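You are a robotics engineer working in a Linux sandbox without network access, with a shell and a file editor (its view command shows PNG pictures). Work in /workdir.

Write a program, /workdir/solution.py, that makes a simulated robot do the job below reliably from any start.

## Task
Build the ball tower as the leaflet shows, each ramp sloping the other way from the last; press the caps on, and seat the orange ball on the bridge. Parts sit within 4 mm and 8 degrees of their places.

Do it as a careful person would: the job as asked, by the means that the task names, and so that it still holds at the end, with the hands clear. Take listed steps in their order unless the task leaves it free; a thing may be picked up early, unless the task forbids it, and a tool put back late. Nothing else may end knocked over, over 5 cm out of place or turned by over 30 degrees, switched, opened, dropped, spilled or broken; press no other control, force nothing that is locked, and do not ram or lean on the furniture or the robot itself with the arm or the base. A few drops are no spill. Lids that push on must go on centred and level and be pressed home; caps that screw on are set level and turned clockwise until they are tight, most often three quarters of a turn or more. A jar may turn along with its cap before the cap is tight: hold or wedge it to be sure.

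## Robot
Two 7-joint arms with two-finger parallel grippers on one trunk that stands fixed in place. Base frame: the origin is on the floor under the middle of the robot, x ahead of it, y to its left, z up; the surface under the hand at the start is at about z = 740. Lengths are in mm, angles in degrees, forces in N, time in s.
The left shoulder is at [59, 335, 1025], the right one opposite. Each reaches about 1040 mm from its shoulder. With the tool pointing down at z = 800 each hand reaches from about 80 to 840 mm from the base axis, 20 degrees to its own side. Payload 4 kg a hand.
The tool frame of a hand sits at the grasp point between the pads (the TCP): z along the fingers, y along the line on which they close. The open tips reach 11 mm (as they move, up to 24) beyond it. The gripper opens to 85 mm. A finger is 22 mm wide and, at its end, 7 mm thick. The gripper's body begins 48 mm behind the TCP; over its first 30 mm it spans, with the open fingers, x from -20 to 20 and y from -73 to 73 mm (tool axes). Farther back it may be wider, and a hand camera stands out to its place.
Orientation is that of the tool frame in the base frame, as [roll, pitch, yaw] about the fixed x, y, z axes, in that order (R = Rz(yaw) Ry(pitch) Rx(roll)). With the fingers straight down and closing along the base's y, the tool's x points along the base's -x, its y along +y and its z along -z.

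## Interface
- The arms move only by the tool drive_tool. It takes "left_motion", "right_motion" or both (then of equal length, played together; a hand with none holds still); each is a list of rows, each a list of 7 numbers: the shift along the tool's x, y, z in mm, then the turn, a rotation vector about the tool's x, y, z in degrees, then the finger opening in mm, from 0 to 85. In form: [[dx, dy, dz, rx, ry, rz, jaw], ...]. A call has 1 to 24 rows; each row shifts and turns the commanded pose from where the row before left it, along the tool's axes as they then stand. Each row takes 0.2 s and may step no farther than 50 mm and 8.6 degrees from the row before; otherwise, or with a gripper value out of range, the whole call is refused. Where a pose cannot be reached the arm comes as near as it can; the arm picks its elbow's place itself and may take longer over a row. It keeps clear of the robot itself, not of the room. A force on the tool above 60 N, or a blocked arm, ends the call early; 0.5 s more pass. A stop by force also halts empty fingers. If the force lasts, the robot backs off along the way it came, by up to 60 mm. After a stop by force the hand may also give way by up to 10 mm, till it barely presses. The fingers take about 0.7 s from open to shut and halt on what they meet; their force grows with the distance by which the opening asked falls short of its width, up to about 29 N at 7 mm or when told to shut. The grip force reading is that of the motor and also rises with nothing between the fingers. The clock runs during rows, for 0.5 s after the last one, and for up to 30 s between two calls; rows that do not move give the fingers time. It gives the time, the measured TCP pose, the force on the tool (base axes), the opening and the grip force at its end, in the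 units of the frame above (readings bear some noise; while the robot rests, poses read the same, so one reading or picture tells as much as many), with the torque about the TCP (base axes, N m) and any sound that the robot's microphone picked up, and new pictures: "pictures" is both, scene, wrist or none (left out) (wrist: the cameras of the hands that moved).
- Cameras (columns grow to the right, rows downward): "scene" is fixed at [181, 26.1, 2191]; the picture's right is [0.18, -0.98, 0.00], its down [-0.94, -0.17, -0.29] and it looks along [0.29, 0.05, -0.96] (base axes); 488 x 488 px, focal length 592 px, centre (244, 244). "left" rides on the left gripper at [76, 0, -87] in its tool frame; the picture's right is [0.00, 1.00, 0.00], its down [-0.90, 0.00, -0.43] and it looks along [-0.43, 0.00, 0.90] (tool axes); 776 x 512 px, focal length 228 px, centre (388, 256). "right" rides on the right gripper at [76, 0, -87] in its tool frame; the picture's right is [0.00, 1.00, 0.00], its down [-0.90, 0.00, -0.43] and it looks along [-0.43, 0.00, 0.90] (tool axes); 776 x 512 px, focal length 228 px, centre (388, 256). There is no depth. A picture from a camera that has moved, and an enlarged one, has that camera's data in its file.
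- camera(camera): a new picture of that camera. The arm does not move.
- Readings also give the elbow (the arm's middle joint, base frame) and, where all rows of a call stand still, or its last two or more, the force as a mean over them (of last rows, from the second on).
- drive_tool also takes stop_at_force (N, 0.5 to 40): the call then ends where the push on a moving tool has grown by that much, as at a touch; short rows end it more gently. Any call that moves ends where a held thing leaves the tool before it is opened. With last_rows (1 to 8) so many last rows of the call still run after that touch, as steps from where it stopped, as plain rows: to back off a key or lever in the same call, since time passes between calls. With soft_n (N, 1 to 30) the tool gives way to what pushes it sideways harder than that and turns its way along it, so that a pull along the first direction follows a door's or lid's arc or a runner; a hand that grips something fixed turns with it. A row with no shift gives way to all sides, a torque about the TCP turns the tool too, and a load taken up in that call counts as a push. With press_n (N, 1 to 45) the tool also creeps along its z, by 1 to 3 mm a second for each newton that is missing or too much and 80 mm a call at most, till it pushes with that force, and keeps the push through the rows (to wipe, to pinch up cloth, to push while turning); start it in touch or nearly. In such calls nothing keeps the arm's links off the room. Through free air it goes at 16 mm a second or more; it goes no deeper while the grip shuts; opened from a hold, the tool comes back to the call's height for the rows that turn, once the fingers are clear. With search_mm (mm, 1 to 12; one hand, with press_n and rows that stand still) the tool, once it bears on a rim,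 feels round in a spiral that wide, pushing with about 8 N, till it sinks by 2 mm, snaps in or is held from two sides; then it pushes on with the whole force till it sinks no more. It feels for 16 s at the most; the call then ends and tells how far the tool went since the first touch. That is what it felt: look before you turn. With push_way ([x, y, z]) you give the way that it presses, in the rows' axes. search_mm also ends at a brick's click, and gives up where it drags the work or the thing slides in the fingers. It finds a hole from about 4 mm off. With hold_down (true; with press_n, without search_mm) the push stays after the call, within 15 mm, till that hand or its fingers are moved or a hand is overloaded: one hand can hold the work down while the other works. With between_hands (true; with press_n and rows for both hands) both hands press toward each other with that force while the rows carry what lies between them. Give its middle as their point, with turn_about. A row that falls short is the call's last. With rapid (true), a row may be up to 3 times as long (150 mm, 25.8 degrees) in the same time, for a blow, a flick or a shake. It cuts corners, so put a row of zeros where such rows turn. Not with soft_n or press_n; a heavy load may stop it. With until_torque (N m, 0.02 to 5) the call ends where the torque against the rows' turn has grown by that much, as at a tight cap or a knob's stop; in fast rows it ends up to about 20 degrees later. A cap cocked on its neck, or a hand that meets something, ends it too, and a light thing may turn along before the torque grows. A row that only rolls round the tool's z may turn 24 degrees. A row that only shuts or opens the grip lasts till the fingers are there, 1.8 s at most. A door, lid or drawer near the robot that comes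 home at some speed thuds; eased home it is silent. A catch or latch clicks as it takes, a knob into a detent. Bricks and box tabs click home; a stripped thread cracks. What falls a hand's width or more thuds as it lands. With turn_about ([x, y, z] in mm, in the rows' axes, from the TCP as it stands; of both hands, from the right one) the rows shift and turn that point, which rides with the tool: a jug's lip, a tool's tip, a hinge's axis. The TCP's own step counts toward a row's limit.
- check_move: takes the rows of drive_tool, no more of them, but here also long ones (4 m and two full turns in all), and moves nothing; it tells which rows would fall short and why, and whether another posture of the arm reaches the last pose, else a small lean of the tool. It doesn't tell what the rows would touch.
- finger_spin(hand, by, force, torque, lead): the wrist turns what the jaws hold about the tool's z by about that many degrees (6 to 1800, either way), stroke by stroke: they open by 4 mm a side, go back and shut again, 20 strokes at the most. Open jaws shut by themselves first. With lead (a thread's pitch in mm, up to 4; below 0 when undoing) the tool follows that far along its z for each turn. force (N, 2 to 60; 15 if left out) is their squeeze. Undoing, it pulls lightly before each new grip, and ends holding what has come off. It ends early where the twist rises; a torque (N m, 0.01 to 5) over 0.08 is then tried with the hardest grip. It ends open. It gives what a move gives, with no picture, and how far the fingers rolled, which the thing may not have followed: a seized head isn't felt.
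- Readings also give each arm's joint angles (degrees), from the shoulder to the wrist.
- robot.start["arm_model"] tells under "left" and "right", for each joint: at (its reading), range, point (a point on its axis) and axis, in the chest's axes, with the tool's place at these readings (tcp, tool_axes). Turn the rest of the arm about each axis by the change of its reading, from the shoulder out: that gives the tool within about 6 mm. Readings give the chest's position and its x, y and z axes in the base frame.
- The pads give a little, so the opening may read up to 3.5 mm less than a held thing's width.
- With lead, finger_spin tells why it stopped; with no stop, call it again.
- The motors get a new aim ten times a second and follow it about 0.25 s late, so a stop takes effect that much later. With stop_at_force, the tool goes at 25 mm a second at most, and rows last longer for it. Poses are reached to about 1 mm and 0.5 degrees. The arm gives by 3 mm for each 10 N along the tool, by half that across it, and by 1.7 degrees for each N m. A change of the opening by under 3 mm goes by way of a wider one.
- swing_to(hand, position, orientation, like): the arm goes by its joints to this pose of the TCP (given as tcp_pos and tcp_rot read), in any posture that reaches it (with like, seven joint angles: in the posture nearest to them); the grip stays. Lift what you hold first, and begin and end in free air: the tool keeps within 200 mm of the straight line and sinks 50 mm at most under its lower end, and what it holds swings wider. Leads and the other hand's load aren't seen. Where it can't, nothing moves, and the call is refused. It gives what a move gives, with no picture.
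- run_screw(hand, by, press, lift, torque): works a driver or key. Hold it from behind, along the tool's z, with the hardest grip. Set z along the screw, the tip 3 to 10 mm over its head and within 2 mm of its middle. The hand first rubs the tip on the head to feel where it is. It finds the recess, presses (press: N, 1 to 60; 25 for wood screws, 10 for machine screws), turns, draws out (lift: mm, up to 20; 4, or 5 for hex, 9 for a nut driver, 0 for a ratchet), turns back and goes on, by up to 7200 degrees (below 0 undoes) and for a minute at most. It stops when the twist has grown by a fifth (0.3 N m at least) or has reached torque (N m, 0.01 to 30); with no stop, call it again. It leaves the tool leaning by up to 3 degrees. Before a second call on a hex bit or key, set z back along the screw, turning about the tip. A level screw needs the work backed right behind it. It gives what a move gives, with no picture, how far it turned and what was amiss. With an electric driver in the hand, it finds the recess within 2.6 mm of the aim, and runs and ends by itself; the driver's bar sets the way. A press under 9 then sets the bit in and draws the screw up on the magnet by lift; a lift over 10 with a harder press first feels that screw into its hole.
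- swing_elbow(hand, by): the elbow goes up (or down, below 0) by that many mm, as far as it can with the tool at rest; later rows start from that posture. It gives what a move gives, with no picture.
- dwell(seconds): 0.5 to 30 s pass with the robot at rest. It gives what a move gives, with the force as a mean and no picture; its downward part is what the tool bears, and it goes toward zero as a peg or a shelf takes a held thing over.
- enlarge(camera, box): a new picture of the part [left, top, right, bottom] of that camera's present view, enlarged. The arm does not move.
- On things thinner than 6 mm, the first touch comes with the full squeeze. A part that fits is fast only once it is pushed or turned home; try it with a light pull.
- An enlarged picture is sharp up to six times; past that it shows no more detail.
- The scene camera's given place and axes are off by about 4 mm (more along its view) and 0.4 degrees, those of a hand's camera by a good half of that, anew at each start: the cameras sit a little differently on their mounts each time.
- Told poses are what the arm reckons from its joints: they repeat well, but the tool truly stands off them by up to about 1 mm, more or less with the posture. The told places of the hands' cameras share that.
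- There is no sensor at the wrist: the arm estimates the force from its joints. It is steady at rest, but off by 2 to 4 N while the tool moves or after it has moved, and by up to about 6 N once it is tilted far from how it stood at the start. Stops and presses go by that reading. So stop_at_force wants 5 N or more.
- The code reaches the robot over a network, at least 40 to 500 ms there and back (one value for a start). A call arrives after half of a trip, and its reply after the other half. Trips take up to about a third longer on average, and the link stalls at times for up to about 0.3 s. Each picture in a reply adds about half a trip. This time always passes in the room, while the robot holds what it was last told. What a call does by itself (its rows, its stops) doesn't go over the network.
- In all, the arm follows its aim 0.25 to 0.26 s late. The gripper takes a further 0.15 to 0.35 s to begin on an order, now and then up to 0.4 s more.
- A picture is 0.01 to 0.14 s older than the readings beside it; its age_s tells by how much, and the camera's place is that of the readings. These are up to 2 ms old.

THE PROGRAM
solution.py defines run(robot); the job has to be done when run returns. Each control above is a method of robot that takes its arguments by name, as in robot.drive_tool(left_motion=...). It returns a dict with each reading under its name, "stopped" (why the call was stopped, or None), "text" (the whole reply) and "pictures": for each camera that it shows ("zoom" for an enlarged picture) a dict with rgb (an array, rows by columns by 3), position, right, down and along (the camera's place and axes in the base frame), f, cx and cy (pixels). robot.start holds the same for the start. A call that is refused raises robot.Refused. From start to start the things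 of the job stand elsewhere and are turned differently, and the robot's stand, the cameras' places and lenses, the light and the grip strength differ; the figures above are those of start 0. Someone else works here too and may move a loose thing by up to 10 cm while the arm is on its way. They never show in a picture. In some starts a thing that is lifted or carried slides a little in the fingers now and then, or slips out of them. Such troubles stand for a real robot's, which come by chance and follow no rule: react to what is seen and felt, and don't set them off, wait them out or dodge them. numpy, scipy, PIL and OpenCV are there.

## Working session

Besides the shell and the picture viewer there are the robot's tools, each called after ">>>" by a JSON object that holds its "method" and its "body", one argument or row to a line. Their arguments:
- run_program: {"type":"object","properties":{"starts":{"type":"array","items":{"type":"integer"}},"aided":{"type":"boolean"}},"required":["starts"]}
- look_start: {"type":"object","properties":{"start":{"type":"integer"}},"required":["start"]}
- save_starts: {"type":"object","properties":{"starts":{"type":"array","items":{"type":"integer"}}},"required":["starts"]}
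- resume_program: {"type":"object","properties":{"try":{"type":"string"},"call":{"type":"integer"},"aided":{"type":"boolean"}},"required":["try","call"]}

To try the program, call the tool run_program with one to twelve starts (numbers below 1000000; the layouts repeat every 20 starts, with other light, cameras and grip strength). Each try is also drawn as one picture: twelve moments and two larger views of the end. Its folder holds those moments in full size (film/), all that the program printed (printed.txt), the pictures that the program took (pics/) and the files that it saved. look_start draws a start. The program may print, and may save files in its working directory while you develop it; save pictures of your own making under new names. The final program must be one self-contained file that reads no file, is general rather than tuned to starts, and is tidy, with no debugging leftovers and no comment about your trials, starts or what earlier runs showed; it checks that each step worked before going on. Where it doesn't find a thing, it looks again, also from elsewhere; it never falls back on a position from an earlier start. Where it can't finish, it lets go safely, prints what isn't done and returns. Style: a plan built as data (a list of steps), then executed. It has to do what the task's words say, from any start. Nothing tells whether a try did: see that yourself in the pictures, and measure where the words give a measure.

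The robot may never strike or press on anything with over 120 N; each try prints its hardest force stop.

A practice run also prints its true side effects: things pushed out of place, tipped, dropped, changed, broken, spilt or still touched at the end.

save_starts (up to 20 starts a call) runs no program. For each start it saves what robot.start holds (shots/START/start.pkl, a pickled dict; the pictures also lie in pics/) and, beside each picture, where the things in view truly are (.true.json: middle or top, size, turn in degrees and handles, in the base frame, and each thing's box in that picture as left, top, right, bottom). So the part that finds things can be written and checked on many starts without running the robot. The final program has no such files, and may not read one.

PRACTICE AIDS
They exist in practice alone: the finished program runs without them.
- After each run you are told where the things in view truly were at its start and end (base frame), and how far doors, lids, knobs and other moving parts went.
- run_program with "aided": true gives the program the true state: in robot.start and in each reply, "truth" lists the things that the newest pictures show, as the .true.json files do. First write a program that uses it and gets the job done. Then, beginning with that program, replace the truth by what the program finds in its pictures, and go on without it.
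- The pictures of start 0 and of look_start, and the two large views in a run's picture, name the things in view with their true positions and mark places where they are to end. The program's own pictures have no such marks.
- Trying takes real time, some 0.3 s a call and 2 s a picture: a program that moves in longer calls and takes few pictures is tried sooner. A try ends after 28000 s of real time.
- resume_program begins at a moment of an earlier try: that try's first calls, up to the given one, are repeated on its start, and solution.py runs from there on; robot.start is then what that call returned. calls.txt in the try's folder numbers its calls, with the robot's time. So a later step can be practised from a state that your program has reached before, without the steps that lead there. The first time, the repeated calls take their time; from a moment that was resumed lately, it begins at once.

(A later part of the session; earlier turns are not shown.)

```bash
cd /workdir && ls && wc -l src/*.py dev/*.py && cat mk.sh && cat src/10_math.py src/20_shape.py src/30_parts.py
```

```text
dev
mk.sh
pics
runs
shots
solution.py
src
start0
v
    91 src/10_math.py
   104 src/20_shape.py
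   288 src/30_parts.py
   220 src/40_fit.py
   178 src/50_find.py
   179 src/60_arm.py
   114 src/70_plan.py
   126 src/75_grasp.py
    38 src/80_steps.py
   163 src/85_site.py
   253 src/90_build.py
    27 dev/collect.py
    24 dev/e1.py
    34 dev/e2.py
    26 dev/e3.py
    29 dev/e4.py
    42 dev/e5.py
    18 dev/g1.py
     8 dev/g2.py
   138 dev/geo.py
    45 dev/lib.py
     7 dev/ps.py
    16 dev/rect.py
    15 dev/sheet.py
    19 dev/t1.py
    18 dev/t10.py
    19 dev/t11.py
    12 dev/t12.py
    19 dev/t13.py
     9 dev/t14.py
    17 dev/t15.py
    17 dev/t16.py
    13 dev/t2.py
    25 dev/t3.py
    25 dev/t4.py
    13 dev/t5.py
     5 dev/t6.py
    12 dev/t7.py
    23 dev/t8.py
     3 dev/t9.py
     6 dev/tr.py
    39 dev/trace.py
    75 dev/xlib.py
     9 dev/zs.py
  2561 total
cd /workdir; cat src/*.py dev/trace.py > solution.py
"""Builds the ball tower of the leaflet with a two-armed robot.

The hand cameras find the parts: a colour search gives rough places, and the edges of each
part's solid model are then fitted to enlarged pictures. The job is a list of steps (PLAN),
each of which fetches one part, measures it in the fingers, sets it on its seat and checks it.
Lengths are in mm and angles in degrees; a pose is a 4 x 4 matrix in the robot's base frame.
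"""
import itertools
from dataclasses import dataclass
from functools import cache, cached_property

import cv2
import numpy as np
from scipy import ndimage
from scipy.optimize import least_squares
from scipy.spatial import ConvexHull
from scipy.spatial.transform import Rotation

HANDS = ("left", "right")
UP = np.array([0.0, 0.0, 1.0])


# ---------------------------------------------------------------- poses

def pose(position=(0, 0, 0), rotation=None):
    matrix = np.eye(4)
    matrix[:3, 3] = position
    if rotation is not None:
        matrix[:3, :3] = rotation
    return matrix


def turn(axis, angle):
    return pose(rotation=Rotation.from_euler(axis, angle, degrees=True).as_matrix())


def shift(x=0.0, y=0.0, z=0.0):
    return pose((x, y, z))


def upright(x, y, z, yaw=0.0):
    return shift(x, y, z) @ turn("z", yaw)


def nudge(step):
    """The pose for a shift (three numbers) and a rotation vector (three more)."""
    return pose(step[:3], Rotation.from_rotvec(np.asarray(step[3:], float), degrees=True).as_matrix())


def step_of(matrix):
    return np.r_[matrix[:3, 3], Rotation.from_matrix(matrix[:3, :3]).as_rotvec(degrees=True)]


def inverse(matrix):
    return pose(-matrix[:3, :3].T @ matrix[:3, 3], matrix[:3, :3].T)


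def apply(matrix, points):
    return np.asarray(points, float) @ matrix[:3, :3].T + matrix[:3, 3]


def yaw_of(matrix):
    return float(np.degrees(np.arctan2(matrix[1, 0], matrix[0, 0])))


def lean_of(matrix):
    return float(np.degrees(np.arccos(np.clip(matrix[2, 2], -1, 1))))


def wrap(angle):
    return (angle + 180.0) % 360.0 - 180.0


def norm(vectors):
    return np.linalg.norm(vectors, axis=-1)


def apart(a, b):
    """The level distance between two poses."""
    return float(norm(a[:2, 3] - b[:2, 3]))


def circle(radius, count, z=0.0, centre=(0.0, 0.0), start=0.0):
    angles = np.radians(start) + np.arange(count) * 2 * np.pi / count
    return np.c_[centre[0] + radius * np.cos(angles), centre[1] + radius * np.sin(angles), np.full(count, z)]


def corners(xs, ys, zs):
    return np.array(list(itertools.product(xs, ys, zs)), float)


# ---------------------------------------------------------------- solid models

class Shape:
    """A part as convex solids, with the edges that a camera can see on it."""

    def __init__(self, spacing):
        self.spacing = spacing
        self.solids = []
        self.faces = []
        self.lathes = []
        self.balls = []
        self.points = np.zeros((0, 3))
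        self.tangents = np.zeros((0, 3))

    def _edge_points(self, points, tangents):
        self.points = np.vstack([self.points, points])
        self.tangents = np.vstack([self.tangents, tangents])

    def line(self, *path):
        path = np.array(path, float)
        for a, b in zip(path, path[1:]):
            count = int(norm(b - a) / self.spacing + 0.73) or 1
            along = (np.arange(count)[:, None] + 0.5) / count
            self._edge_points(a + along * (b - a), np.tile((b - a) / norm(b - a), (count, 1)))

    def ring(self, radius, z, centre=(0.0, 0.0)):
        count = max(int(2 * np.pi * radius / self.spacing + 0.73), 10)
        self._edge_points(circle(radius, count, z, centre), circle(1.0, count, start=90))

    def solid(self, points, edges=True):
        points = np.array(points, float)
        planes = ConvexHull(points).equations
        faces = planes[~np.tril(planes[:, :3] @ planes[:, :3].T > 0.99999, -1).any(1)]
        self.solids.append(points)
        self.faces.append(faces)
        if edges:
            on_face = np.abs(points @ faces[:, :3].T + faces[:, 3]) < 0.01
            for a, b in itertools.combinations(range(len(points)), 2):
                if (on_face[a] & on_face[b]).sum() > 1:
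                    self.line(points[a], points[b])

    def box(self, xs, ys, zs, edges=True):
        self.solid(corners(xs, ys, zs), edges)

    def plate(self, outline, ys, edges=True):
        """An outline in x and z, drawn out along y."""
        self.solid([(x, y, z) for x, z in outline for y in ys], edges)

    def lathe(self, profile, centre=(0.0, 0.0), rings=()):
        """A round body from (radius, height) pairs; rings picks the pairs that are sharp edges."""
        self.solid(np.vstack([circle(r, 16, z, centre) for r, z in profile]), edges=False)
        self.lathes.append((np.array(centre, float), np.array(profile, float)))
        for index in rings:
            self.ring(*profile[index], centre)

    def ball(self, radius, centre):
        centre = np.array(centre, float)
        levels = np.radians(np.arange(-75, 76, 30))
        self.solid(centre + np.vstack([circle(radius * np.cos(a), 10, radius * np.sin(a)) for a in levels]), False)
        self.balls.append((centre, radius))

    def _contours(self, eye):
        """Where the round bodies turn away from the eye."""
        for centre, profile in self.lathes:
            reach = max(norm(eye[:2] - centre), 1e-6)
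            bearing = np.arctan2(*(eye[:2] - centre)[::-1])
            for (r0, z0), (r1, z1) in zip(profile, profile[1:]):
                cosine = (r0 + (r0 - r1) / (z1 - z0) * (z0 - eye[2])) / reach
                if abs(cosine) >= 1:
                    continue
                count = int((z1 - z0) / self.spacing + 0.73) or 1
                along = (np.arange(count)[:, None] + 0.5) / count
                for angle in bearing + np.arccos(cosine) * np.array([-1, 1]):
                    out = np.array([np.cos(angle), np.sin(angle)])
                    a, b = np.r_[centre + r0 * out, z0], np.r_[centre + r1 * out, z1]
                    yield a + along * (b - a), np.tile((b - a) / norm(b - a), (count, 1))
        for centre, radius in self.balls:
            sight = eye - centre
            axes = Rotation.align_vectors([sight], [UP])[0].as_matrix()
            sine = radius / norm(sight)
            rim = circle(radius * np.sqrt(1 - sine ** 2), 40, radius * sine)
            yield centre + rim @ axes.T, circle(1.0, 40, start=90) @ axes.T

    def edges(self, eye):
        points, tangents = zip((self.points, self.tangents), *self._contours(eye))
        return np.vstack(points), np.vstack(tangents)

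    def hides(self, points, eye):
        """Which of the points lie behind a solid, seen from the eye."""
        hidden = np.zeros(len(points), bool)
        for faces in self.faces:
            at_point = points @ faces[:, :3].T + faces[:, 3] + 0.08
            rate = faces[:, :3] @ eye + faces[:, 3] + 0.08 - at_point
            crossing = -at_point / np.where(np.abs(rate) < 1e-9, 1e-9, rate)
            enter = np.where(rate < 0, crossing, 0).max(1).clip(0)
            leave = np.where(rate >= 0, crossing, 1).min(1).clip(max=1)
            hidden |= enter < leave
        return hidden

    @property
    def vertices(self):
        return np.vstack(self.solids)


# ---------------------------------------------------------------- the parts of the kit

PEG_SPAN, PEG_HEIGHT = 115.0, 10.0
PEG_ROW = upright(0, 45, 20)
GUIDES = upright(-13, 4.34, 20, -32)


def add_peg(shape, x, y, z):
    shape.lathe([(5.07, z), (5.07, z + 6.5), (3, z + PEG_HEIGHT)], (x, y), rings=(0, 2))


def add_arrow(shape, tail, head, floor, barb):
    """A printed arrow that points along -x on a floor given by two (x, z) points."""
    def on_floor(x, y):
        return x, y, np.interp(x, *zip(*floor)) + 0.15

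    for edge in (-0.5, 0.5):
        shape.line(on_floor(tail, edge), on_floor(head + 2, edge))
        for side in (-1, 1):
            shape.line(on_floor(head + 1.4 * edge, 0), on_floor(head + barb[0] + 1.4 * edge, side * barb[1]))


def base_shape():
    shape = Shape(5.0)
    quarters = zip(((135, 67), (-135, 67), (-135, -67), (135, -67)), range(0, 360, 90))
    outline = np.vstack([circle(10, 16, 0, centre, start)[:5] for centre, start in quarters])
    shape.solid(np.vstack([outline, outline + 20 * UP]), edges=False)
    shape.line(*outline + 20 * UP, outline[0] + 20 * UP)
    for end in (-1, 1):
        add_peg(shape, *apply(PEG_ROW, (end * PEG_SPAN, 0, 0)))
    ridges = [(x, side * y, 90 - side * 90, half) for x, y, half in ((-56.8, 16.55, 10), (3.2, 16.55, 10), (60.4, 30, 13))
              for side in (-1, 1)] + [(-92.9, 0, 90, 6), (89.95, 0, -90, 13)]
    for x, y, yaw, half in ridges:
        wedge = [(along, across, z) for along in (-half, half) for across, z in ((-1.5, 0), (1.5, 0), (1.5, 5), (-1.5, 2))]
        shape.solid(apply(GUIDES @ upright(x, y, 0, yaw), wedge))
    return shape


def add_end_blocks(shape, heights):
    for xs, x, height in zip(((-130, -90), (90, 130)), (-PEG_SPAN, PEG_SPAN), heights):
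        shape.box(xs, (-11.5, 11.5), (0, height))
        add_peg(shape, x, 0, height)


def ramp_shape():
    shape = Shape(3.5)
    add_end_blocks(shape, (14, 28))
    top = [(-102, 14), (-66, 14), (92, 28), (102, 28)]
    for side in (-1, 1):
        ys = (11.5 * side, 14.5 * side)
        for a, b in zip(top, top[1:]):
            shape.plate([a, b, (b[0], b[1] - 14), (a[0], a[1] - 14)], ys, edges=False)
        for y, drop in ((ys[0], 0), (ys[1], 0), (ys[1], 14)):
            shape.line(*[(x, y, z - drop) for x, z in top])
        for x, z in (top[0], top[-1]):
            shape.line((x, ys[0], z), (x, ys[1], z), (x, ys[1], z - 14))
    floor = [(-66, 3), (90, 18)]
    shape.plate(floor + [(90, 15), (-66, 0)], (-11.5, 11.5))
    for tail, head in ((52, 20.7), (0, -30)):
        add_arrow(shape, tail, head, floor, (8.2, 6.3))
    return shape


def bridge_shape():
    shape = Shape(3.5)
    add_end_blocks(shape, (14, 14))
    for side in (-1, 1):
        shape.box((-102, 102), (11.5 * side, 14.5 * side), (0, 14))
    shape.box((-45, 90), (-11.5, 11.5), (11, 14), edges=False)
    shape.lathe([(12.5, 14), (12.5, 17)], (45, 0), rings=(0, 1))
    shape.ring(6.6, 17, (45, 0))
    rims = [circle(radius, 10, z, (-58, 0)) for radius, z in ((34, 32.7), (36, 30), (12.7, 15.5))]
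    for i in range(10):
        shape.solid([rim[j] for rim in rims for j in (i - 1, i)], edges=False)
    for rim in rims:
        shape.line(*rim, rim[0])
    return shape


def runout_shape():
    shape = Shape(3.0)
    for side in (-1, 1):
        shape.plate([(-61, 0), (-61, 16.8), (61, 28), (61, 0)], (11.5 * side, 14.5 * side))
    shape.box((58, 61), (-11.5, 11.5), (0, 28))
    floor = [(-61, 6), (58, 17.5)]
    shape.plate(floor + [(58, 0), (-61, 0)], (-11.5, 11.5))
    for tail, head in ((39, 8.1), (-14, -43.5)):
        add_arrow(shape, tail, head, floor, (8.6, 5.7))
    return shape


def catch_shape():
    shape = Shape(2.5)
    shape.box((-28, 28), (-28, 28), (0, 4), edges=False)
    shape.box((25, 28), (-28, 28), (0, 18), edges=False)
    for side in (-1, 1):
        shape.box((-28, 28), (25 * side, 28 * side), (0, 18), edges=False)
        shape.box((-28, -25), (11.5 * side, 28 * side), (0, 18), edges=False)
    half = [(28, 28), (-28, 28), (-28, 11.5), (-25, 11.5), (-25, 25), (25, 25)]
    outline = half + [(x, -y) for x, y in half[::-1]]
    shape.line(*[(x, y, 18) for x, y in outline + outline[:1]])
    shape.line(*[(28 * x, 28 * y, 0) for x, y in ((1, 1), (-1, 1), (-1, -1), (1, -1), (1, 1))])
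    shape.line((-28, -11.5, 4), (-28, 11.5, 4))
    for x, y in outline:
        shape.line((x, y, 4), (x, y, 18))
    for radius in (2.8, 12.2, 13.4):
        shape.ring(radius, 4.15)
    return shape


def pillar_shape(height):
    shape = Shape(1.5)
    shape.lathe([(11.43, 0), (11.46, height - 0.5), (11, height)], rings=(0, 1))
    add_peg(shape, 0, 0, height)
    return shape


def cap_shape():
    shape = Shape(1.5)
    shape.lathe([(10.5, 0), (10.5, 13)], rings=(0, 1))
    shape.ball(10.3, (0, 0, 10.2))
    return shape


def ball_shape():
    shape = Shape(1.5)
    shape.ball(9.4, (0, 0, 9.4))
    return shape


def ring_shape():
    shape = Shape(1.5)
    shape.lathe([(12.5, 0), (12.5, 3)], rings=(1,))
    shape.ring(6.6, 3)
    return shape


def leaflet_shape():
    shape = Shape(6.0)
    shape.plate([(0, 0), (140, 300), (200, 0)], (-210, 210), edges=False)
    shape.line((140, -210, 300), (0, -210, 0), (0, 210, 0), (140, 210, 300))
    return shape


def slab(xs, ys, zs, radius=0.0):
    """An upright box as its middle and half sizes, widened by a radius in x and y."""
    spans = np.array([xs, ys, zs], float)
    return np.r_[spans.mean(1), np.ptp(spans, axis=1) / 2, radius]


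def drum(x, y, zs, radius):
    return slab((x, x), (y, y), zs, radius)


def beam_bulk(heights, walls):
    ends = [(slab(xs, (-11.5, 11.5), (0, height)), drum(x, 0, (height, height + PEG_HEIGHT), 5))
            for xs, x, height in zip(((-130, -90), (90, 130)), (-PEG_SPAN, PEG_SPAN), heights)]
    return [*ends[0], *ends[1]] + [slab(xs, (-14.5, 14.5), (0, top)) for xs, top in walls]


@dataclass(eq=False)
class Kind:
    """A sort of part: how it looks, what room it takes, and where the fingers may hold it."""
    name: str
    shape: Shape
    bulk: list
    width: float = 0.0
    holds: tuple = ()    # (x along the part, height of the fingertips' lowest corner), best first
    colour: str = "wood"
    twins: tuple = (0,)  # turns after which the part looks much the same
    round: bool = False
    waist: tuple = ()    # between which heights the middle of a wooden part is solid

    @cached_property
    def height(self):
        return self.shape.vertices[:, 2].max()

    @cached_property
    def middle(self):
        return (self.shape.vertices.min(0) + self.shape.vertices.max(0)) / 2

    @cached_property
    def radius(self):
        return norm(self.shape.vertices - self.middle).max()

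    @cached_property
    def skin(self):
        """Points spread over the outside of the part's bulk."""
        points = []
        for box in self.bulk:
            spans = [np.linspace(c - h, c + h, int(np.ceil(h / 6)) + 1) for c, h in zip(box[:2], box[3:5])]
            rim = circle(box[6], 8 if box[6] else 1)
            points += [corner + rim for corner in corners(*spans, (box[2] - box[5], box[2] + box[5]))]
        return np.vstack(points)


def pillar(colour, height, holds):
    bulk = [drum(0, 0, (0, height), 11.5), drum(0, 0, (height, height + PEG_HEIGHT), 5)]
    return Kind(f"{colour} pillar", pillar_shape(height), bulk, 23, holds, colour, round=True)


BASE = Kind("base", base_shape(), [slab((-135, 135), (-67, 67), (0, 20), 10)]
            + [drum(x, 45, (20, 30), 5) for x in (-PEG_SPAN, PEG_SPAN)], twins=(0, 180))
CATCH = Kind("catch pad", catch_shape(), [slab((-28, 28), (-28, 28), (0, 4))]
             + [slab(*spans, (0, 18)) for wall in ((-28, -25), (25, 28)) for spans in ((wall, (-28, 28)), ((-28, 28), wall))],
             56, ((0, 7.5),), twins=(0, 90, 180, 270), waist=(0, 18))
RUNOUT = Kind("run-out", runout_shape(), [slab((-61, 61), (-14.5, 14.5), (0, 23)), slab((0, 61), (-14.5, 14.5), (0, 28))],
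              29, ((4, 8), (25, 12), (-20, 8)), twins=(0, 180), waist=(0, 22.4))
RAMP = Kind("ramp", ramp_shape(), beam_bulk((14, 28), (((-102, -45), 16), ((-45, -15), 18.5), ((-15, 15), 21),
                                                      ((15, 50), 24.5), ((50, 102), 28))),
            29, ((5, 5), (5, 11), (30, 12), (-20, 7)), twins=(0, 180), waist=(5.9, 19.9))
BRIDGE = Kind("bridge", bridge_shape(), beam_bulk((14, 14), (((-102, 102), 14),))
              + [drum(-58, 0, (14, 33), 36), drum(45, 0, (14, 17), 12.5)],
              29, ((0, 3), (18, 3)), twins=(0, 180), waist=(0, 14))
YELLOW = pillar("yellow", 38, ((0, 14), (0, 24)))
BLUE = pillar("blue", 30, ((0, 8), (0, 17)))
RED = pillar("red", 16, ((0, 3),))
CAP = Kind("cap", cap_shape(), [drum(0, 0, (0, 20.5), 10.5)], 21, ((0, 2.5),), "purple", round=True)
BALL = Kind("ball", ball_shape(), [drum(0, 0, (0, 18.8), 9.4)], 18.8, ((0, 3.8), (-5, 3.8)), "orange", round=True)
RING = Kind("loose ring", ring_shape(), [drum(0, 0, (0, 3), 12.5)], round=True)
LEAFLET = Kind("leaflet", leaflet_shape(), [slab((z * 140 / 300 - 4, 220), (-214, 214), (z, z + 16)) for z in range(0, 310, 16)],
               colour="paper")
KIT = {BRIDGE: 1, RAMP: 4, RUNOUT: 1, CATCH: 1, BLUE: 4, RED: 4, YELLOW: 2, CAP: 2, BALL: 1, RING: 1}


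@dataclass(eq=False)
class Part:
    kind: Kind
    pose: np.ndarray

    @property
    def middle(self):
        return apply(self.pose, self.kind.middle)

    @property
    def skin(self):
        return apply(self.pose, self.kind.skin)

    @property
    def heading(self):
        """The level direction of a wooden part's length, or that in which a round one leans."""
        return yaw_of(self.pose @ turn("z", 90)) - 90 if self.kind.round else yaw_of(self.pose)

    @property
    def fallen(self):
        return lean_of(self.pose) > 30


# ---------------------------------------------------------------- the gripper

MOUNT = pose((76, 0, -87), Rotation.from_matrix(np.c_[(0, 1, 0), (-.9025, 0, -.4308), (-.4308, 0, .9025)]).as_matrix())


def fingertip(opening):
    """How far the fingertips reach beyond the tool's point."""
    return 11 + np.sqrt(57.15 ** 2 - (opening / 2 - 5) ** 2) - 43.1


def finger_solids(opening):
    """The fingers and the palm in the tool's frame, as the corners of convex solids."""
    y, z = opening / 2, fingertip(opening)
    outlines = [(11, [(y, z), (y + 7.3, z), (y + 7.3, z - 38), (y, z - 38)]),
                (8, [(y + 7, z - 3), (y + 13, z - 7), (y + 17, z - 38), (y + 7, z - 38)]),
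                (11, [(y + 8, z - 40), (y + 30, z - 42), (70, -62), (70, -92), (y + 8, z - 55)]),
                (20, [(y + 1, z - 38), (y + 16, z - 38), (24, -82), (3, -76)])]
    solids = [np.array([(x, side * across, along) for x in (-half, half) for across, along in outline])
              for half, outline in outlines for side in (-1, 1)]
    return solids + [np.vstack([circle(40, 12, -90), circle(40, 12, -67), corners((-32, 32), (-15, 15), (-60,))])]


@cache
def finger_skin(opening):
    """Points over the outside of the fingers, each with the room that it needs."""
    points = []
    for index, solid in enumerate(finger_solids(opening)[:8]):
        for a, b in itertools.combinations(solid, 2):
            line = np.linspace(a, b, int(norm(b - a) / (7 if index < 4 else 25)) + 2)
            points.append(np.c_[line, np.full(len(line), 0 if index < 4 else 4)])
    points = np.vstack(points)
    return points[np.unique(np.round(points / (4, 4, 6, 1)), axis=0, return_index=True)[1]]


# The palm, the cameras and the wrist as balls: x, y, z and radius.
HAND_BALLS = np.array([(0, 0, -105, 52), (0, 0, -160, 55), (0, 0, -215, 54), (0, 0, -265, 58), (50, 0, -120, 28),
                       (85, 0, -103, 31), (-46, 0, -105, 30), (58, 25, -175, 38), (58, -25, -175, 38)], float)
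WRIST = np.array([0, 0, -309.5])
```

```bash
cd /workdir && cat src/40_fit.py src/50_find.py
```

```text
# ---------------------------------------------------------------- pictures and edge fitting

WHOLE_VIEW, WIDE_VIEW = (172, 8, 604, 293), (150, 8, 626, 322)
DIRECTIONS = 12


class Picture:
    """One picture of a hand camera, with the gripper masked out.

    Its tint is the logarithm of red and of blue over green, less that of the table.
    """

    def __init__(self, data, mount, opening, table_tint=(0, 0)):
        axes = Rotation.from_matrix(np.transpose([data["right"], data["down"], data["along"]])).as_matrix()
        self.tool = pose(data["position"], axes) @ inverse(MOUNT)
        self.camera = self.tool @ mount
        self.focal, self.centre = data["f"], np.array([data["cx"], data["cy"]]) - 0.5
        self.rgb = np.asarray(data["rgb"])[..., :3]
        self.size = np.array(self.rgb.shape[1::-1])
        self.logs = np.log(cv2.GaussianBlur(self.rgb.astype(np.float32), (0, 0), 0.8) + 8)
        self.tint = self.logs[..., [0, 2]] - self.logs[..., [1]] - np.float32(table_tint)
        fingers = self.silhouette([apply(self.tool, solid) for solid in finger_solids(opening)])
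        self.clear = ~grown(fingers, self.focal / 130)

    def project(self, points):
        """The pixels of points, and the pixels per mm there (0 behind the camera)."""
        local = apply(inverse(self.camera), points)
        scale = self.focal / local[..., 2].clip(5)
        return self.centre + local[..., :2] * scale[..., None], scale * (local[..., 2] > 5)

    def on_level(self, pixels, z):
        """Where the rays through pixels meet a level plane."""
        slopes = (np.asarray(pixels, float) - self.centre) / self.focal
        rays = np.concatenate([slopes, np.ones_like(slopes[..., :1])], -1) @ self.camera[:3, :3].T
        return self.camera[:3, 3] + rays * (z - self.camera[2, 3]) / rays[..., 2:].clip(max=-0.05)

    def shows(self, points):
        pixels, scale = self.project(points)
        inside = (scale > 0) & np.all((pixels > 3) & (pixels < self.size - 4), axis=-1)
        column, row = np.moveaxis(np.rint(pixels).clip(0, self.size - 1).astype(int), -1, 0)
        return inside & self.clear[row, column]

    def sample(self, image, grid):
        return cv2.remap(image, np.float32(self.project(grid)[0]), None, cv2.INTER_LINEAR)

    def silhouette(self, solids):
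        mask = np.zeros(self.rgb.shape[:2], np.uint8)
        for solid in solids:
            cv2.fillConvexPoly(mask, cv2.convexHull(np.int32(self.project(solid)[0].clip(-3e4, 3e4))), 1)
        return mask > 0

    @cached_property
    def channels(self):
        """Brightness and colour, weighted so that a change of colour counts for more than a shadow."""
        brightness = self.logs.mean(2, keepdims=True)
        return np.dstack([brightness, 1.3 * (self.logs - brightness)])

    @cached_property
    def gradients(self):
        """The strength and the direction of the change at each pixel."""
        dx, dy = (cv2.Sobel(self.channels, cv2.CV_32F, *order, scale=1 / 8) for order in ((1, 0), (0, 1)))
        xx, yy, xy = ((a * b).sum(2) for a, b in ((dx, dx), (dy, dy), (dx, dy)))
        return np.sqrt((xx + yy + np.hypot(xx - yy, 2 * xy)) / 2), np.arctan2(2 * xy, xx - yy) / 2

    @cached_property
    def grain(self):
        return float(np.median(self.gradients[0][self.clear])) + 0.002

    @cached_property
    def edge_distance(self):
        """For each direction, how far each pixel is from an edge that runs that way."""
        strength, angle = self.gradients
        rows, columns = np.indices(strength.shape, np.float32)
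        ridge = strength > 2.5 * self.grain
        for sign in (-1, 1):
            ridge &= strength >= cv2.remap(strength, columns + sign * np.cos(angle), rows + sign * np.sin(angle),
                                           cv2.INTER_LINEAR)
        maps = []
        for direction in np.arange(DIRECTIONS) * np.pi / DIRECTIONS:
            edges = ridge & (np.abs(np.sin(angle - direction)) < 0.3)
            maps.append(cv2.distanceTransform(np.uint8(~edges), cv2.DIST_L2, 3).clip(max=60) * 4)
        return np.uint8(maps)


def grown(mask, pixels):
    return cv2.distanceTransform(np.uint8(~mask), cv2.DIST_L2, 3) <= pixels


class Outline:
    """The edges of some parts as one picture should show them."""

    def __init__(self, picture, parts, others):
        self.picture = picture
        eye = picture.camera[:3, 3]
        points, tangents = [], []
        for part in parts:
            along, way = part.kind.shape.edges(apply(inverse(part.pose), eye))
            points.append(apply(part.pose, along))
            tangents.append(way @ part.pose[:3, :3].T)
        points, tangents = np.vstack(points), np.vstack(tangents)
        seen = picture.shows(points)
        for part in [*parts, *others]:
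            rays = points - eye
            behind = seen & (norm(np.cross(rays, part.middle - eye)) < part.kind.radius * norm(rays))
            back = inverse(part.pose)
            seen[behind] = ~part.kind.shape.hides(apply(back, points[behind]), apply(back, eye))
        self.points = points[seen]
        self.pixels, self.scale = picture.project(self.points)
        along = picture.project(self.points + 0.1 * tangents[seen])[0] - self.pixels
        self.along = along / norm(along).clip(1e-9)[:, None]
        self.normals = self.along[:, ::-1] * (1, -1)
        self.directions = np.rint(np.arctan2(*self.normals.T[::-1]) * DIRECTIONS / np.pi).astype(int) % DIRECTIONS

    def rates(self, frame):
        """How the pixels move as the parts are shifted and turned along each axis of a frame."""
        back = inverse(frame)
        return np.stack([self.picture.project(apply(frame @ nudge(0.01 * unit) @ back, self.points))[0] - self.pixels
                         for unit in np.eye(6)]) / 0.01

    def gaps(self, pixels):
        """How many pixels each point is from an edge of its own direction."""
        places = np.rint(pixels).clip(0, self.picture.size - 1).astype(int)
        return self.picture.edge_distance[self.directions, places[..., 1], places[..., 0]] / 4

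    def offsets(self, reach):
        """How many pixels along its normal each point's edge lies, and how far that can be trusted."""
        steps = np.arange(-reach - 1, reach + 1.1, 0.5)
        lines = self.pixels[:, None] + steps[:, None] * self.normals[:, None]
        profiles = sum(cv2.remap(self.picture.channels, np.float32(lines + aside * self.along[:, None]), None,
                                 cv2.INTER_LINEAR, borderMode=cv2.BORDER_REPLICATE) for aside in range(-2, 3)) / 5
        strength = norm(profiles[:, 2:] - profiles[:, :-2])
        before, here, after = strength[:, :-2], strength[:, 1:-1], strength[:, 2:]
        trust = (here / self.picture.grain - 1.2).clip(0, 5) / 5 * ((here >= before) & (here > after))
        best = np.arange(len(here)), (trust * np.exp(-(steps[2:-2] / reach) ** 2)).argmax(1)
        bend = (before - 2 * here + after)[best].clip(max=-1e-9)
        return steps[2:-2][best[1]] + (0.25 * (before - after)[best] / bend).clip(-0.5, 0.5), trust[best]


def outlines(pictures, parts, others):
    return [outline for outline in (Outline(picture, parts, others) for picture in pictures) if len(outline.points) > 9]


def match(pictures, parts, others=()):
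    """The share of the parts' edges that the pictures show where they should be."""
    gaps = [outline.gaps(outline.pixels) for outline in outlines(pictures, parts, others)]
    return float(np.mean(np.concatenate(gaps) < 1.5)) if gaps else 0.0


def search(views, frame, spread):
    """The shift and turn, within a spread, that lays outlines best on their pictures' edges."""
    random = np.random.default_rng(0)
    rates = [view.rates(frame) for view in views]
    reach = max(np.sqrt(np.mean((rate * spread[:, None, None]) ** 2) * 12) for rate in rates)
    steps, scatter = random.uniform(-1, 1, (1500, 6)) * spread, spread / 6
    steps[0] = 0
    for tolerance in np.geomspace(max(reach / 5, 2.0), 1.5, 5):
        hits = [1 / (1 + (view.gaps(view.pixels + np.tensordot(steps, rate, 1)) / tolerance) ** 2)
                for view, rate in zip(views, rates)]
        scores = np.hstack(hits).mean(1) - 0.01 * norm(steps / spread.clip(1e-6)) ** 2
        best = steps[np.argsort(-scores)[:20]]
        steps = np.vstack([best, np.repeat(best, 25, 0) + random.normal(size=(500, 6)) * scatter])
        scatter = scatter / 2
    return best[0]


def robust_step(rates, offsets, trust, spread, so_far):
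    """A least-squares step that ignores stray edges and keeps to about the spread."""
    step = np.zeros(len(spread))
    for tolerance in (2.0, 1.4, 1.0, 0.8, 0.7, 0.7):
        weights = trust / (1 + ((offsets - rates @ step) / tolerance) ** 2) ** 2 / 1.5 ** 2
        stiffness = (2 / spread.clip(1e-3)) ** 2
        step = np.linalg.solve(rates.T * weights @ rates + np.diag(stiffness),
                               rates.T * weights @ offsets - stiffness * so_far)
    return step


def fit(pictures, parts, spread, others=(), frame=None):
    """Copies of the parts, moved as one to where the pictures show them, and how well they match.

    The spread tells how far they may be off along and about the axes of the frame.
    """
    frame = parts[0].pose if frame is None else frame
    spread, total = np.array(spread, float), np.zeros(6)

    def moved():
        return [Part(part.kind, frame @ nudge(total) @ inverse(frame) @ part.pose) for part in parts]

    for reach in (None, 3, 2, 2):
        views = outlines(pictures, moved(), others)
        if not views:
            return moved(), 0.0
        if reach is None:
            total = search(views, frame, spread)
            continue
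        rates = np.hstack([(view.rates(frame @ nudge(total)) * view.normals).sum(2) for view in views]).T
        offsets, trust = np.hstack([view.offsets(reach) for view in views])
        total = total + robust_step(rates, offsets, trust, spread, total)
    return moved(), match(pictures, moved(), others)


def calibrated(pictures, base):
    """The camera's true place on the hand, from pictures of the base taken from several sides."""
    spread = np.array([4, 4, 4, 0.5, 0.5, 0.5, 10, 10, 0.6, 0, 0, 3] + [0.4, 0.4, 0.2] * len(pictures))
    seen = [fit([picture], [base], (7, 7, 4, 0.3, 0.3, 1.5))[0] for picture in pictures]
    views = [Outline(picture, parts, ()) for picture, parts in zip(pictures, seen)]
    found = [view.offsets(2) for view in views]

    def misfit(guess):
        errors = []
        for view, parts, (offsets, trust), wobble in zip(views, seen, found, guess[12:].reshape(-1, 3)):
            view.picture.camera = shift(*wobble) @ view.picture.tool @ MOUNT @ nudge(guess[:6])
            points = apply(base.pose @ nudge(guess[6:12]) @ inverse(parts[0].pose), view.points)
            moved = ((view.picture.project(points)[0] - view.pixels) * view.normals).sum(1)
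            errors.append((moved - offsets) * np.sqrt(trust))
        return np.concatenate(errors + [2 * guess / spread.clip(1e-3)])

    result = least_squares(misfit, np.zeros(len(spread)), loss="soft_l1", x_scale=spread.clip(1e-3))
    return MOUNT @ nudge(result.x[:6]), base.pose @ nudge(result.x[6:12]), float(np.median(np.abs(result.fun)))


# ---------------------------------------------------------------- finding things on the table

TABLE = 740.0


def level_grid(xs, ys, z=TABLE):
    return corners(xs, ys, [z]).reshape(len(xs), len(ys), 3)


def table_tint(picture):
    """The colour of the table in a picture of the hand's start pose."""
    grid = level_grid(np.arange(330, 750, 8), np.arange(-350, 480, 8))
    tints = picture.sample(picture.tint, grid)[picture.shows(grid)]
    return np.median(tints[tints[:, 0] < np.percentile(tints[:, 0], 60)], axis=0)


def greyness(tint):
    """From 0 for the table and the wood on it to 1 for walls and paper."""
    return (np.minimum(tint[..., 0], tint[..., 1] + 0.1) / 0.1).clip(0, 1)


def table_end(picture, grid):
    """The point at which the table ends along the second axis of a grid."""
    seen = picture.shows(grid)
    profile = ((picture.sample(greyness(picture.tint), grid) - 0.5) * seen).sum(0) / seen.sum(0).clip(1)
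    return grid[0, np.argmin(np.cumsum(profile))]


def find_table(left_picture, right_picture):
    """The table's far x, right y and left y."""
    xs, ys = np.arange(260, 700, 8), np.arange(250, 1000, 4)
    left = table_end(left_picture, level_grid(xs, ys))[1]
    right = table_end(right_picture, level_grid(xs, -ys))[1]
    far = table_end(right_picture, level_grid(np.arange(700, 1200, 4), right + np.arange(30, 300, 8)).swapaxes(0, 1))[0]
    return far, right, left


CELL = 3.0
COLOURS = {
    "wood": lambda red, blue: (red > 0.13) & (blue < 0.2),
    "brown": lambda red, blue: (red > 0.25) & (red + blue > 0.08) & (blue < 0.0),
    "paper": lambda red, blue: red > 0.07,
    "blue": lambda red, blue: (red < 0.05) & (blue > 0.22),
    "purple": lambda red, blue: (red > 0.15) & (blue > 0.33),
    "red": lambda red, blue: (red > 0.5) & (red + 2 * blue > 0.45) & (blue < 0.3),
    "yellow": lambda red, blue: (blue < -0.3) & (blue < -1.5 * red),
    "orange": lambda red, blue: (red > 0.52) & (blue < -0.4),
}


def coloured(picture, colour):
    return COLOURS[colour](picture.tint[..., 0], picture.tint[..., 1])


def solids_of(parts):
    return [apply(part.pose, solid) for part in parts for solid in part.kind.shape.solids]


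def plan_view(pictures, grid, colour, known):
    """For each cell of a level grid, the share of the pictures that show a colour there."""
    votes = seen = 0
    for picture in pictures:
        unexplained = np.float32(~grown(picture.silhouette(solids_of(known)), 2))
        weight = picture.shows(grid) * picture.sample(unexplained, grid)
        votes, seen = votes + weight * picture.sample(np.float32(coloured(picture, colour)), grid), seen + weight
    return votes / np.maximum(seen, 1)


@cache
def stencil(kind, yaw):
    """A filter that answers to a part's footprint and against the ground right around it."""
    part, half = Part(kind, turn("z", yaw)), int(kind.radius / CELL) + 6
    inside = np.zeros((2 * half + 1,) * 2, np.uint8)
    for solid in solids_of([part]):
        cells = (solid - part.middle)[:, 1::-1] / CELL + half
        cv2.fillConvexPoly(inside, cv2.convexHull(np.int32(np.rint(cells))), 1)
    around = grown(inside > 0, 4) & (inside == 0)
    return np.float32(inside / inside.sum() - 0.7 * around / around.sum())


def guesses(view, grid, kind, count):
    """How like a kind of part a plan view looks, where, and at which turn, for the best few places."""
    best, yaws = np.full(view.shape, -1, np.float32), np.zeros(view.shape)
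    for yaw in [0] if kind.round else range(0, 360, 3):
        score = cv2.filter2D(view, -1, stencil(kind, yaw), borderType=cv2.BORDER_REPLICATE)
        yaws[score > best] = yaw
        best = np.maximum(best, score)
    peaks = np.argwhere((best == ndimage.maximum_filter(best, 9)) & (best > 0.15))
    return [(best[cell], grid[cell], yaws[cell]) for cell in sorted(map(tuple, peaks), key=lambda cell: -best[cell])[:count]]


def refit(pictures, part, reach, others=()):
    """The part where the pictures show it, within some reach of where it is thought, and how well it matches."""
    twist = min(np.degrees(reach / part.kind.radius), 15)
    if lean_of(part.pose) < 0.5 and abs(part.pose[2, 3] - TABLE) < 2.5:
        spread = (reach, reach, 1, 0, 0, 0 if part.kind.round else twist)
    elif part.kind.round:
        spread = (reach, reach, reach, 0, twist * (part.kind is not BALL), twist * part.fallen)
    else:
        spread = (reach, reach, reach, min(2 * reach, 20), twist, twist)
    (found,), score = fit(pictures, [part], spread, others, upright(*part.middle, part.heading))
    return found, score


def best_fit(pictures, parts, reach, others):
    return max((refit(pictures, part, reach, others) for part in parts), key=lambda result: result[1])


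def overlap(a, b):
    """Whether two parts would share the same room."""
    def depth(one, other):
        points = np.vstack([other.skin, other.middle])
        return -Obstacles([(one.pose, box) for box in one.kind.bulk]).gaps(np.c_[points, np.zeros(len(points))]).min()

    return max(depth(a, b), depth(b, a)) > 4


def resting(kind, rotation, place, level=TABLE):
    """A part that is turned so, with its middle over a place and its lowest point on a level."""
    part = Part(kind, rotation)
    return Part(kind, shift(*place[:2] - part.middle[:2], level - apply(rotation, kind.shape.vertices)[:, 2].min()) @ rotation)


def find(pictures, ground, kind, count, known, least):
    """Up to so many parts of a kind that stand upright on the table among the known ones, surest first."""
    grid = ground + UP * (0 if kind is LEAFLET else kind.middle[2])
    found, chosen = [], []
    for likeness, place, yaw in guesses(plan_view(pictures, grid, kind.colour, known), grid, kind, count + 3):
        if sum(rank > 0.9 + 0.5 * likeness for rank, _ in found) >= count:
            break
        part, score = best_fit(pictures, [resting(kind, turn("z", yaw + twin), place) for twin in kind.twins], 7, known)
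        trace('  find', kind.name, part.pose[:2, 3], round(yaw_of(part.pose)), 'like %.2f match %.2f' % (likeness, score))
        if score > least:
            found.append((score + 0.5 * likeness, part))
    for _, part in sorted(found, key=lambda entry: -entry[0]):
        if len(chosen) < count and not any(overlap(part, other) for other in chosen + known):
            chosen.append(part)
    return chosen


def hints(pictures, ground, kind, known):
    """Places and turns at which a part of a kind may have come to lie, on the table or on the tower, best first."""
    base = next(part for part in known if part.kind is BASE)
    if kind.round:
        near = norm(ground - base.middle) < 160
        over_base = ground[near.any(1)][:, near.any(0)]
        top = max(part.skin[:, 2].max() for part in known if part.kind is not LEAFLET)
        alike = [part for part in known if part.kind in (kind, LEAFLET, RING)]
        searches = [(ground + 11 * UP, kind.colour, alike)]
        searches += [(over_base + z * UP, kind.colour, alike) for z in np.arange(31, top - TABLE + 15, 10)]
    else:
        searches = [(ground + 15 * UP, "wood", known)]
        searches += [(ground + z * UP, "brown", [part for part in known if part is not base]) for z in (35, 70, 110)]
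    found = [guess for grid, colour, hidden in searches
             for guess in guesses(plan_view(pictures, grid, colour, hidden), grid, kind, 3)]
    chosen = []
    for likeness, place, yaw in sorted(found, key=lambda guess: -guess[0]):
        if likeness > 0.25 and all(norm((place - other)[:2]) > 25 for other, _ in chosen):
            trace('  hint', kind.name, place, yaw, '%.2f' % likeness)
            chosen.append((place, yaw))
    return chosen


def recognise(pictures, kind, place, yaw, known):
    """A part near a place that may lie any way round, and how well it matches."""
    if kind is BALL:
        turns = [pose()]
    elif kind.round:
        turns = [pose(), turn("y", 180)] + [turn("z", way) @ turn("y", lean) for lean in (90, 130) for way in range(0, 360, 30)]
    else:
        slope = np.degrees(10 / kind.radius)
        turns = [turn("z", yaw + twin) @ turn("y", pitch) @ turn("x", roll)
                 for twin in kind.twins for pitch in (-slope, 1, slope) for roll in (0, 90, -90, 180)]
    parts = [Part(kind, shift(*place - apply(rotation, kind.middle)) @ rotation) for rotation in turns]
    rough = sorted((refit(pictures, part, 12, known) for part in parts), key=lambda result: -result[1])
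    return best_fit(pictures, [part for part, _ in rough[:5]], 5, known)
```

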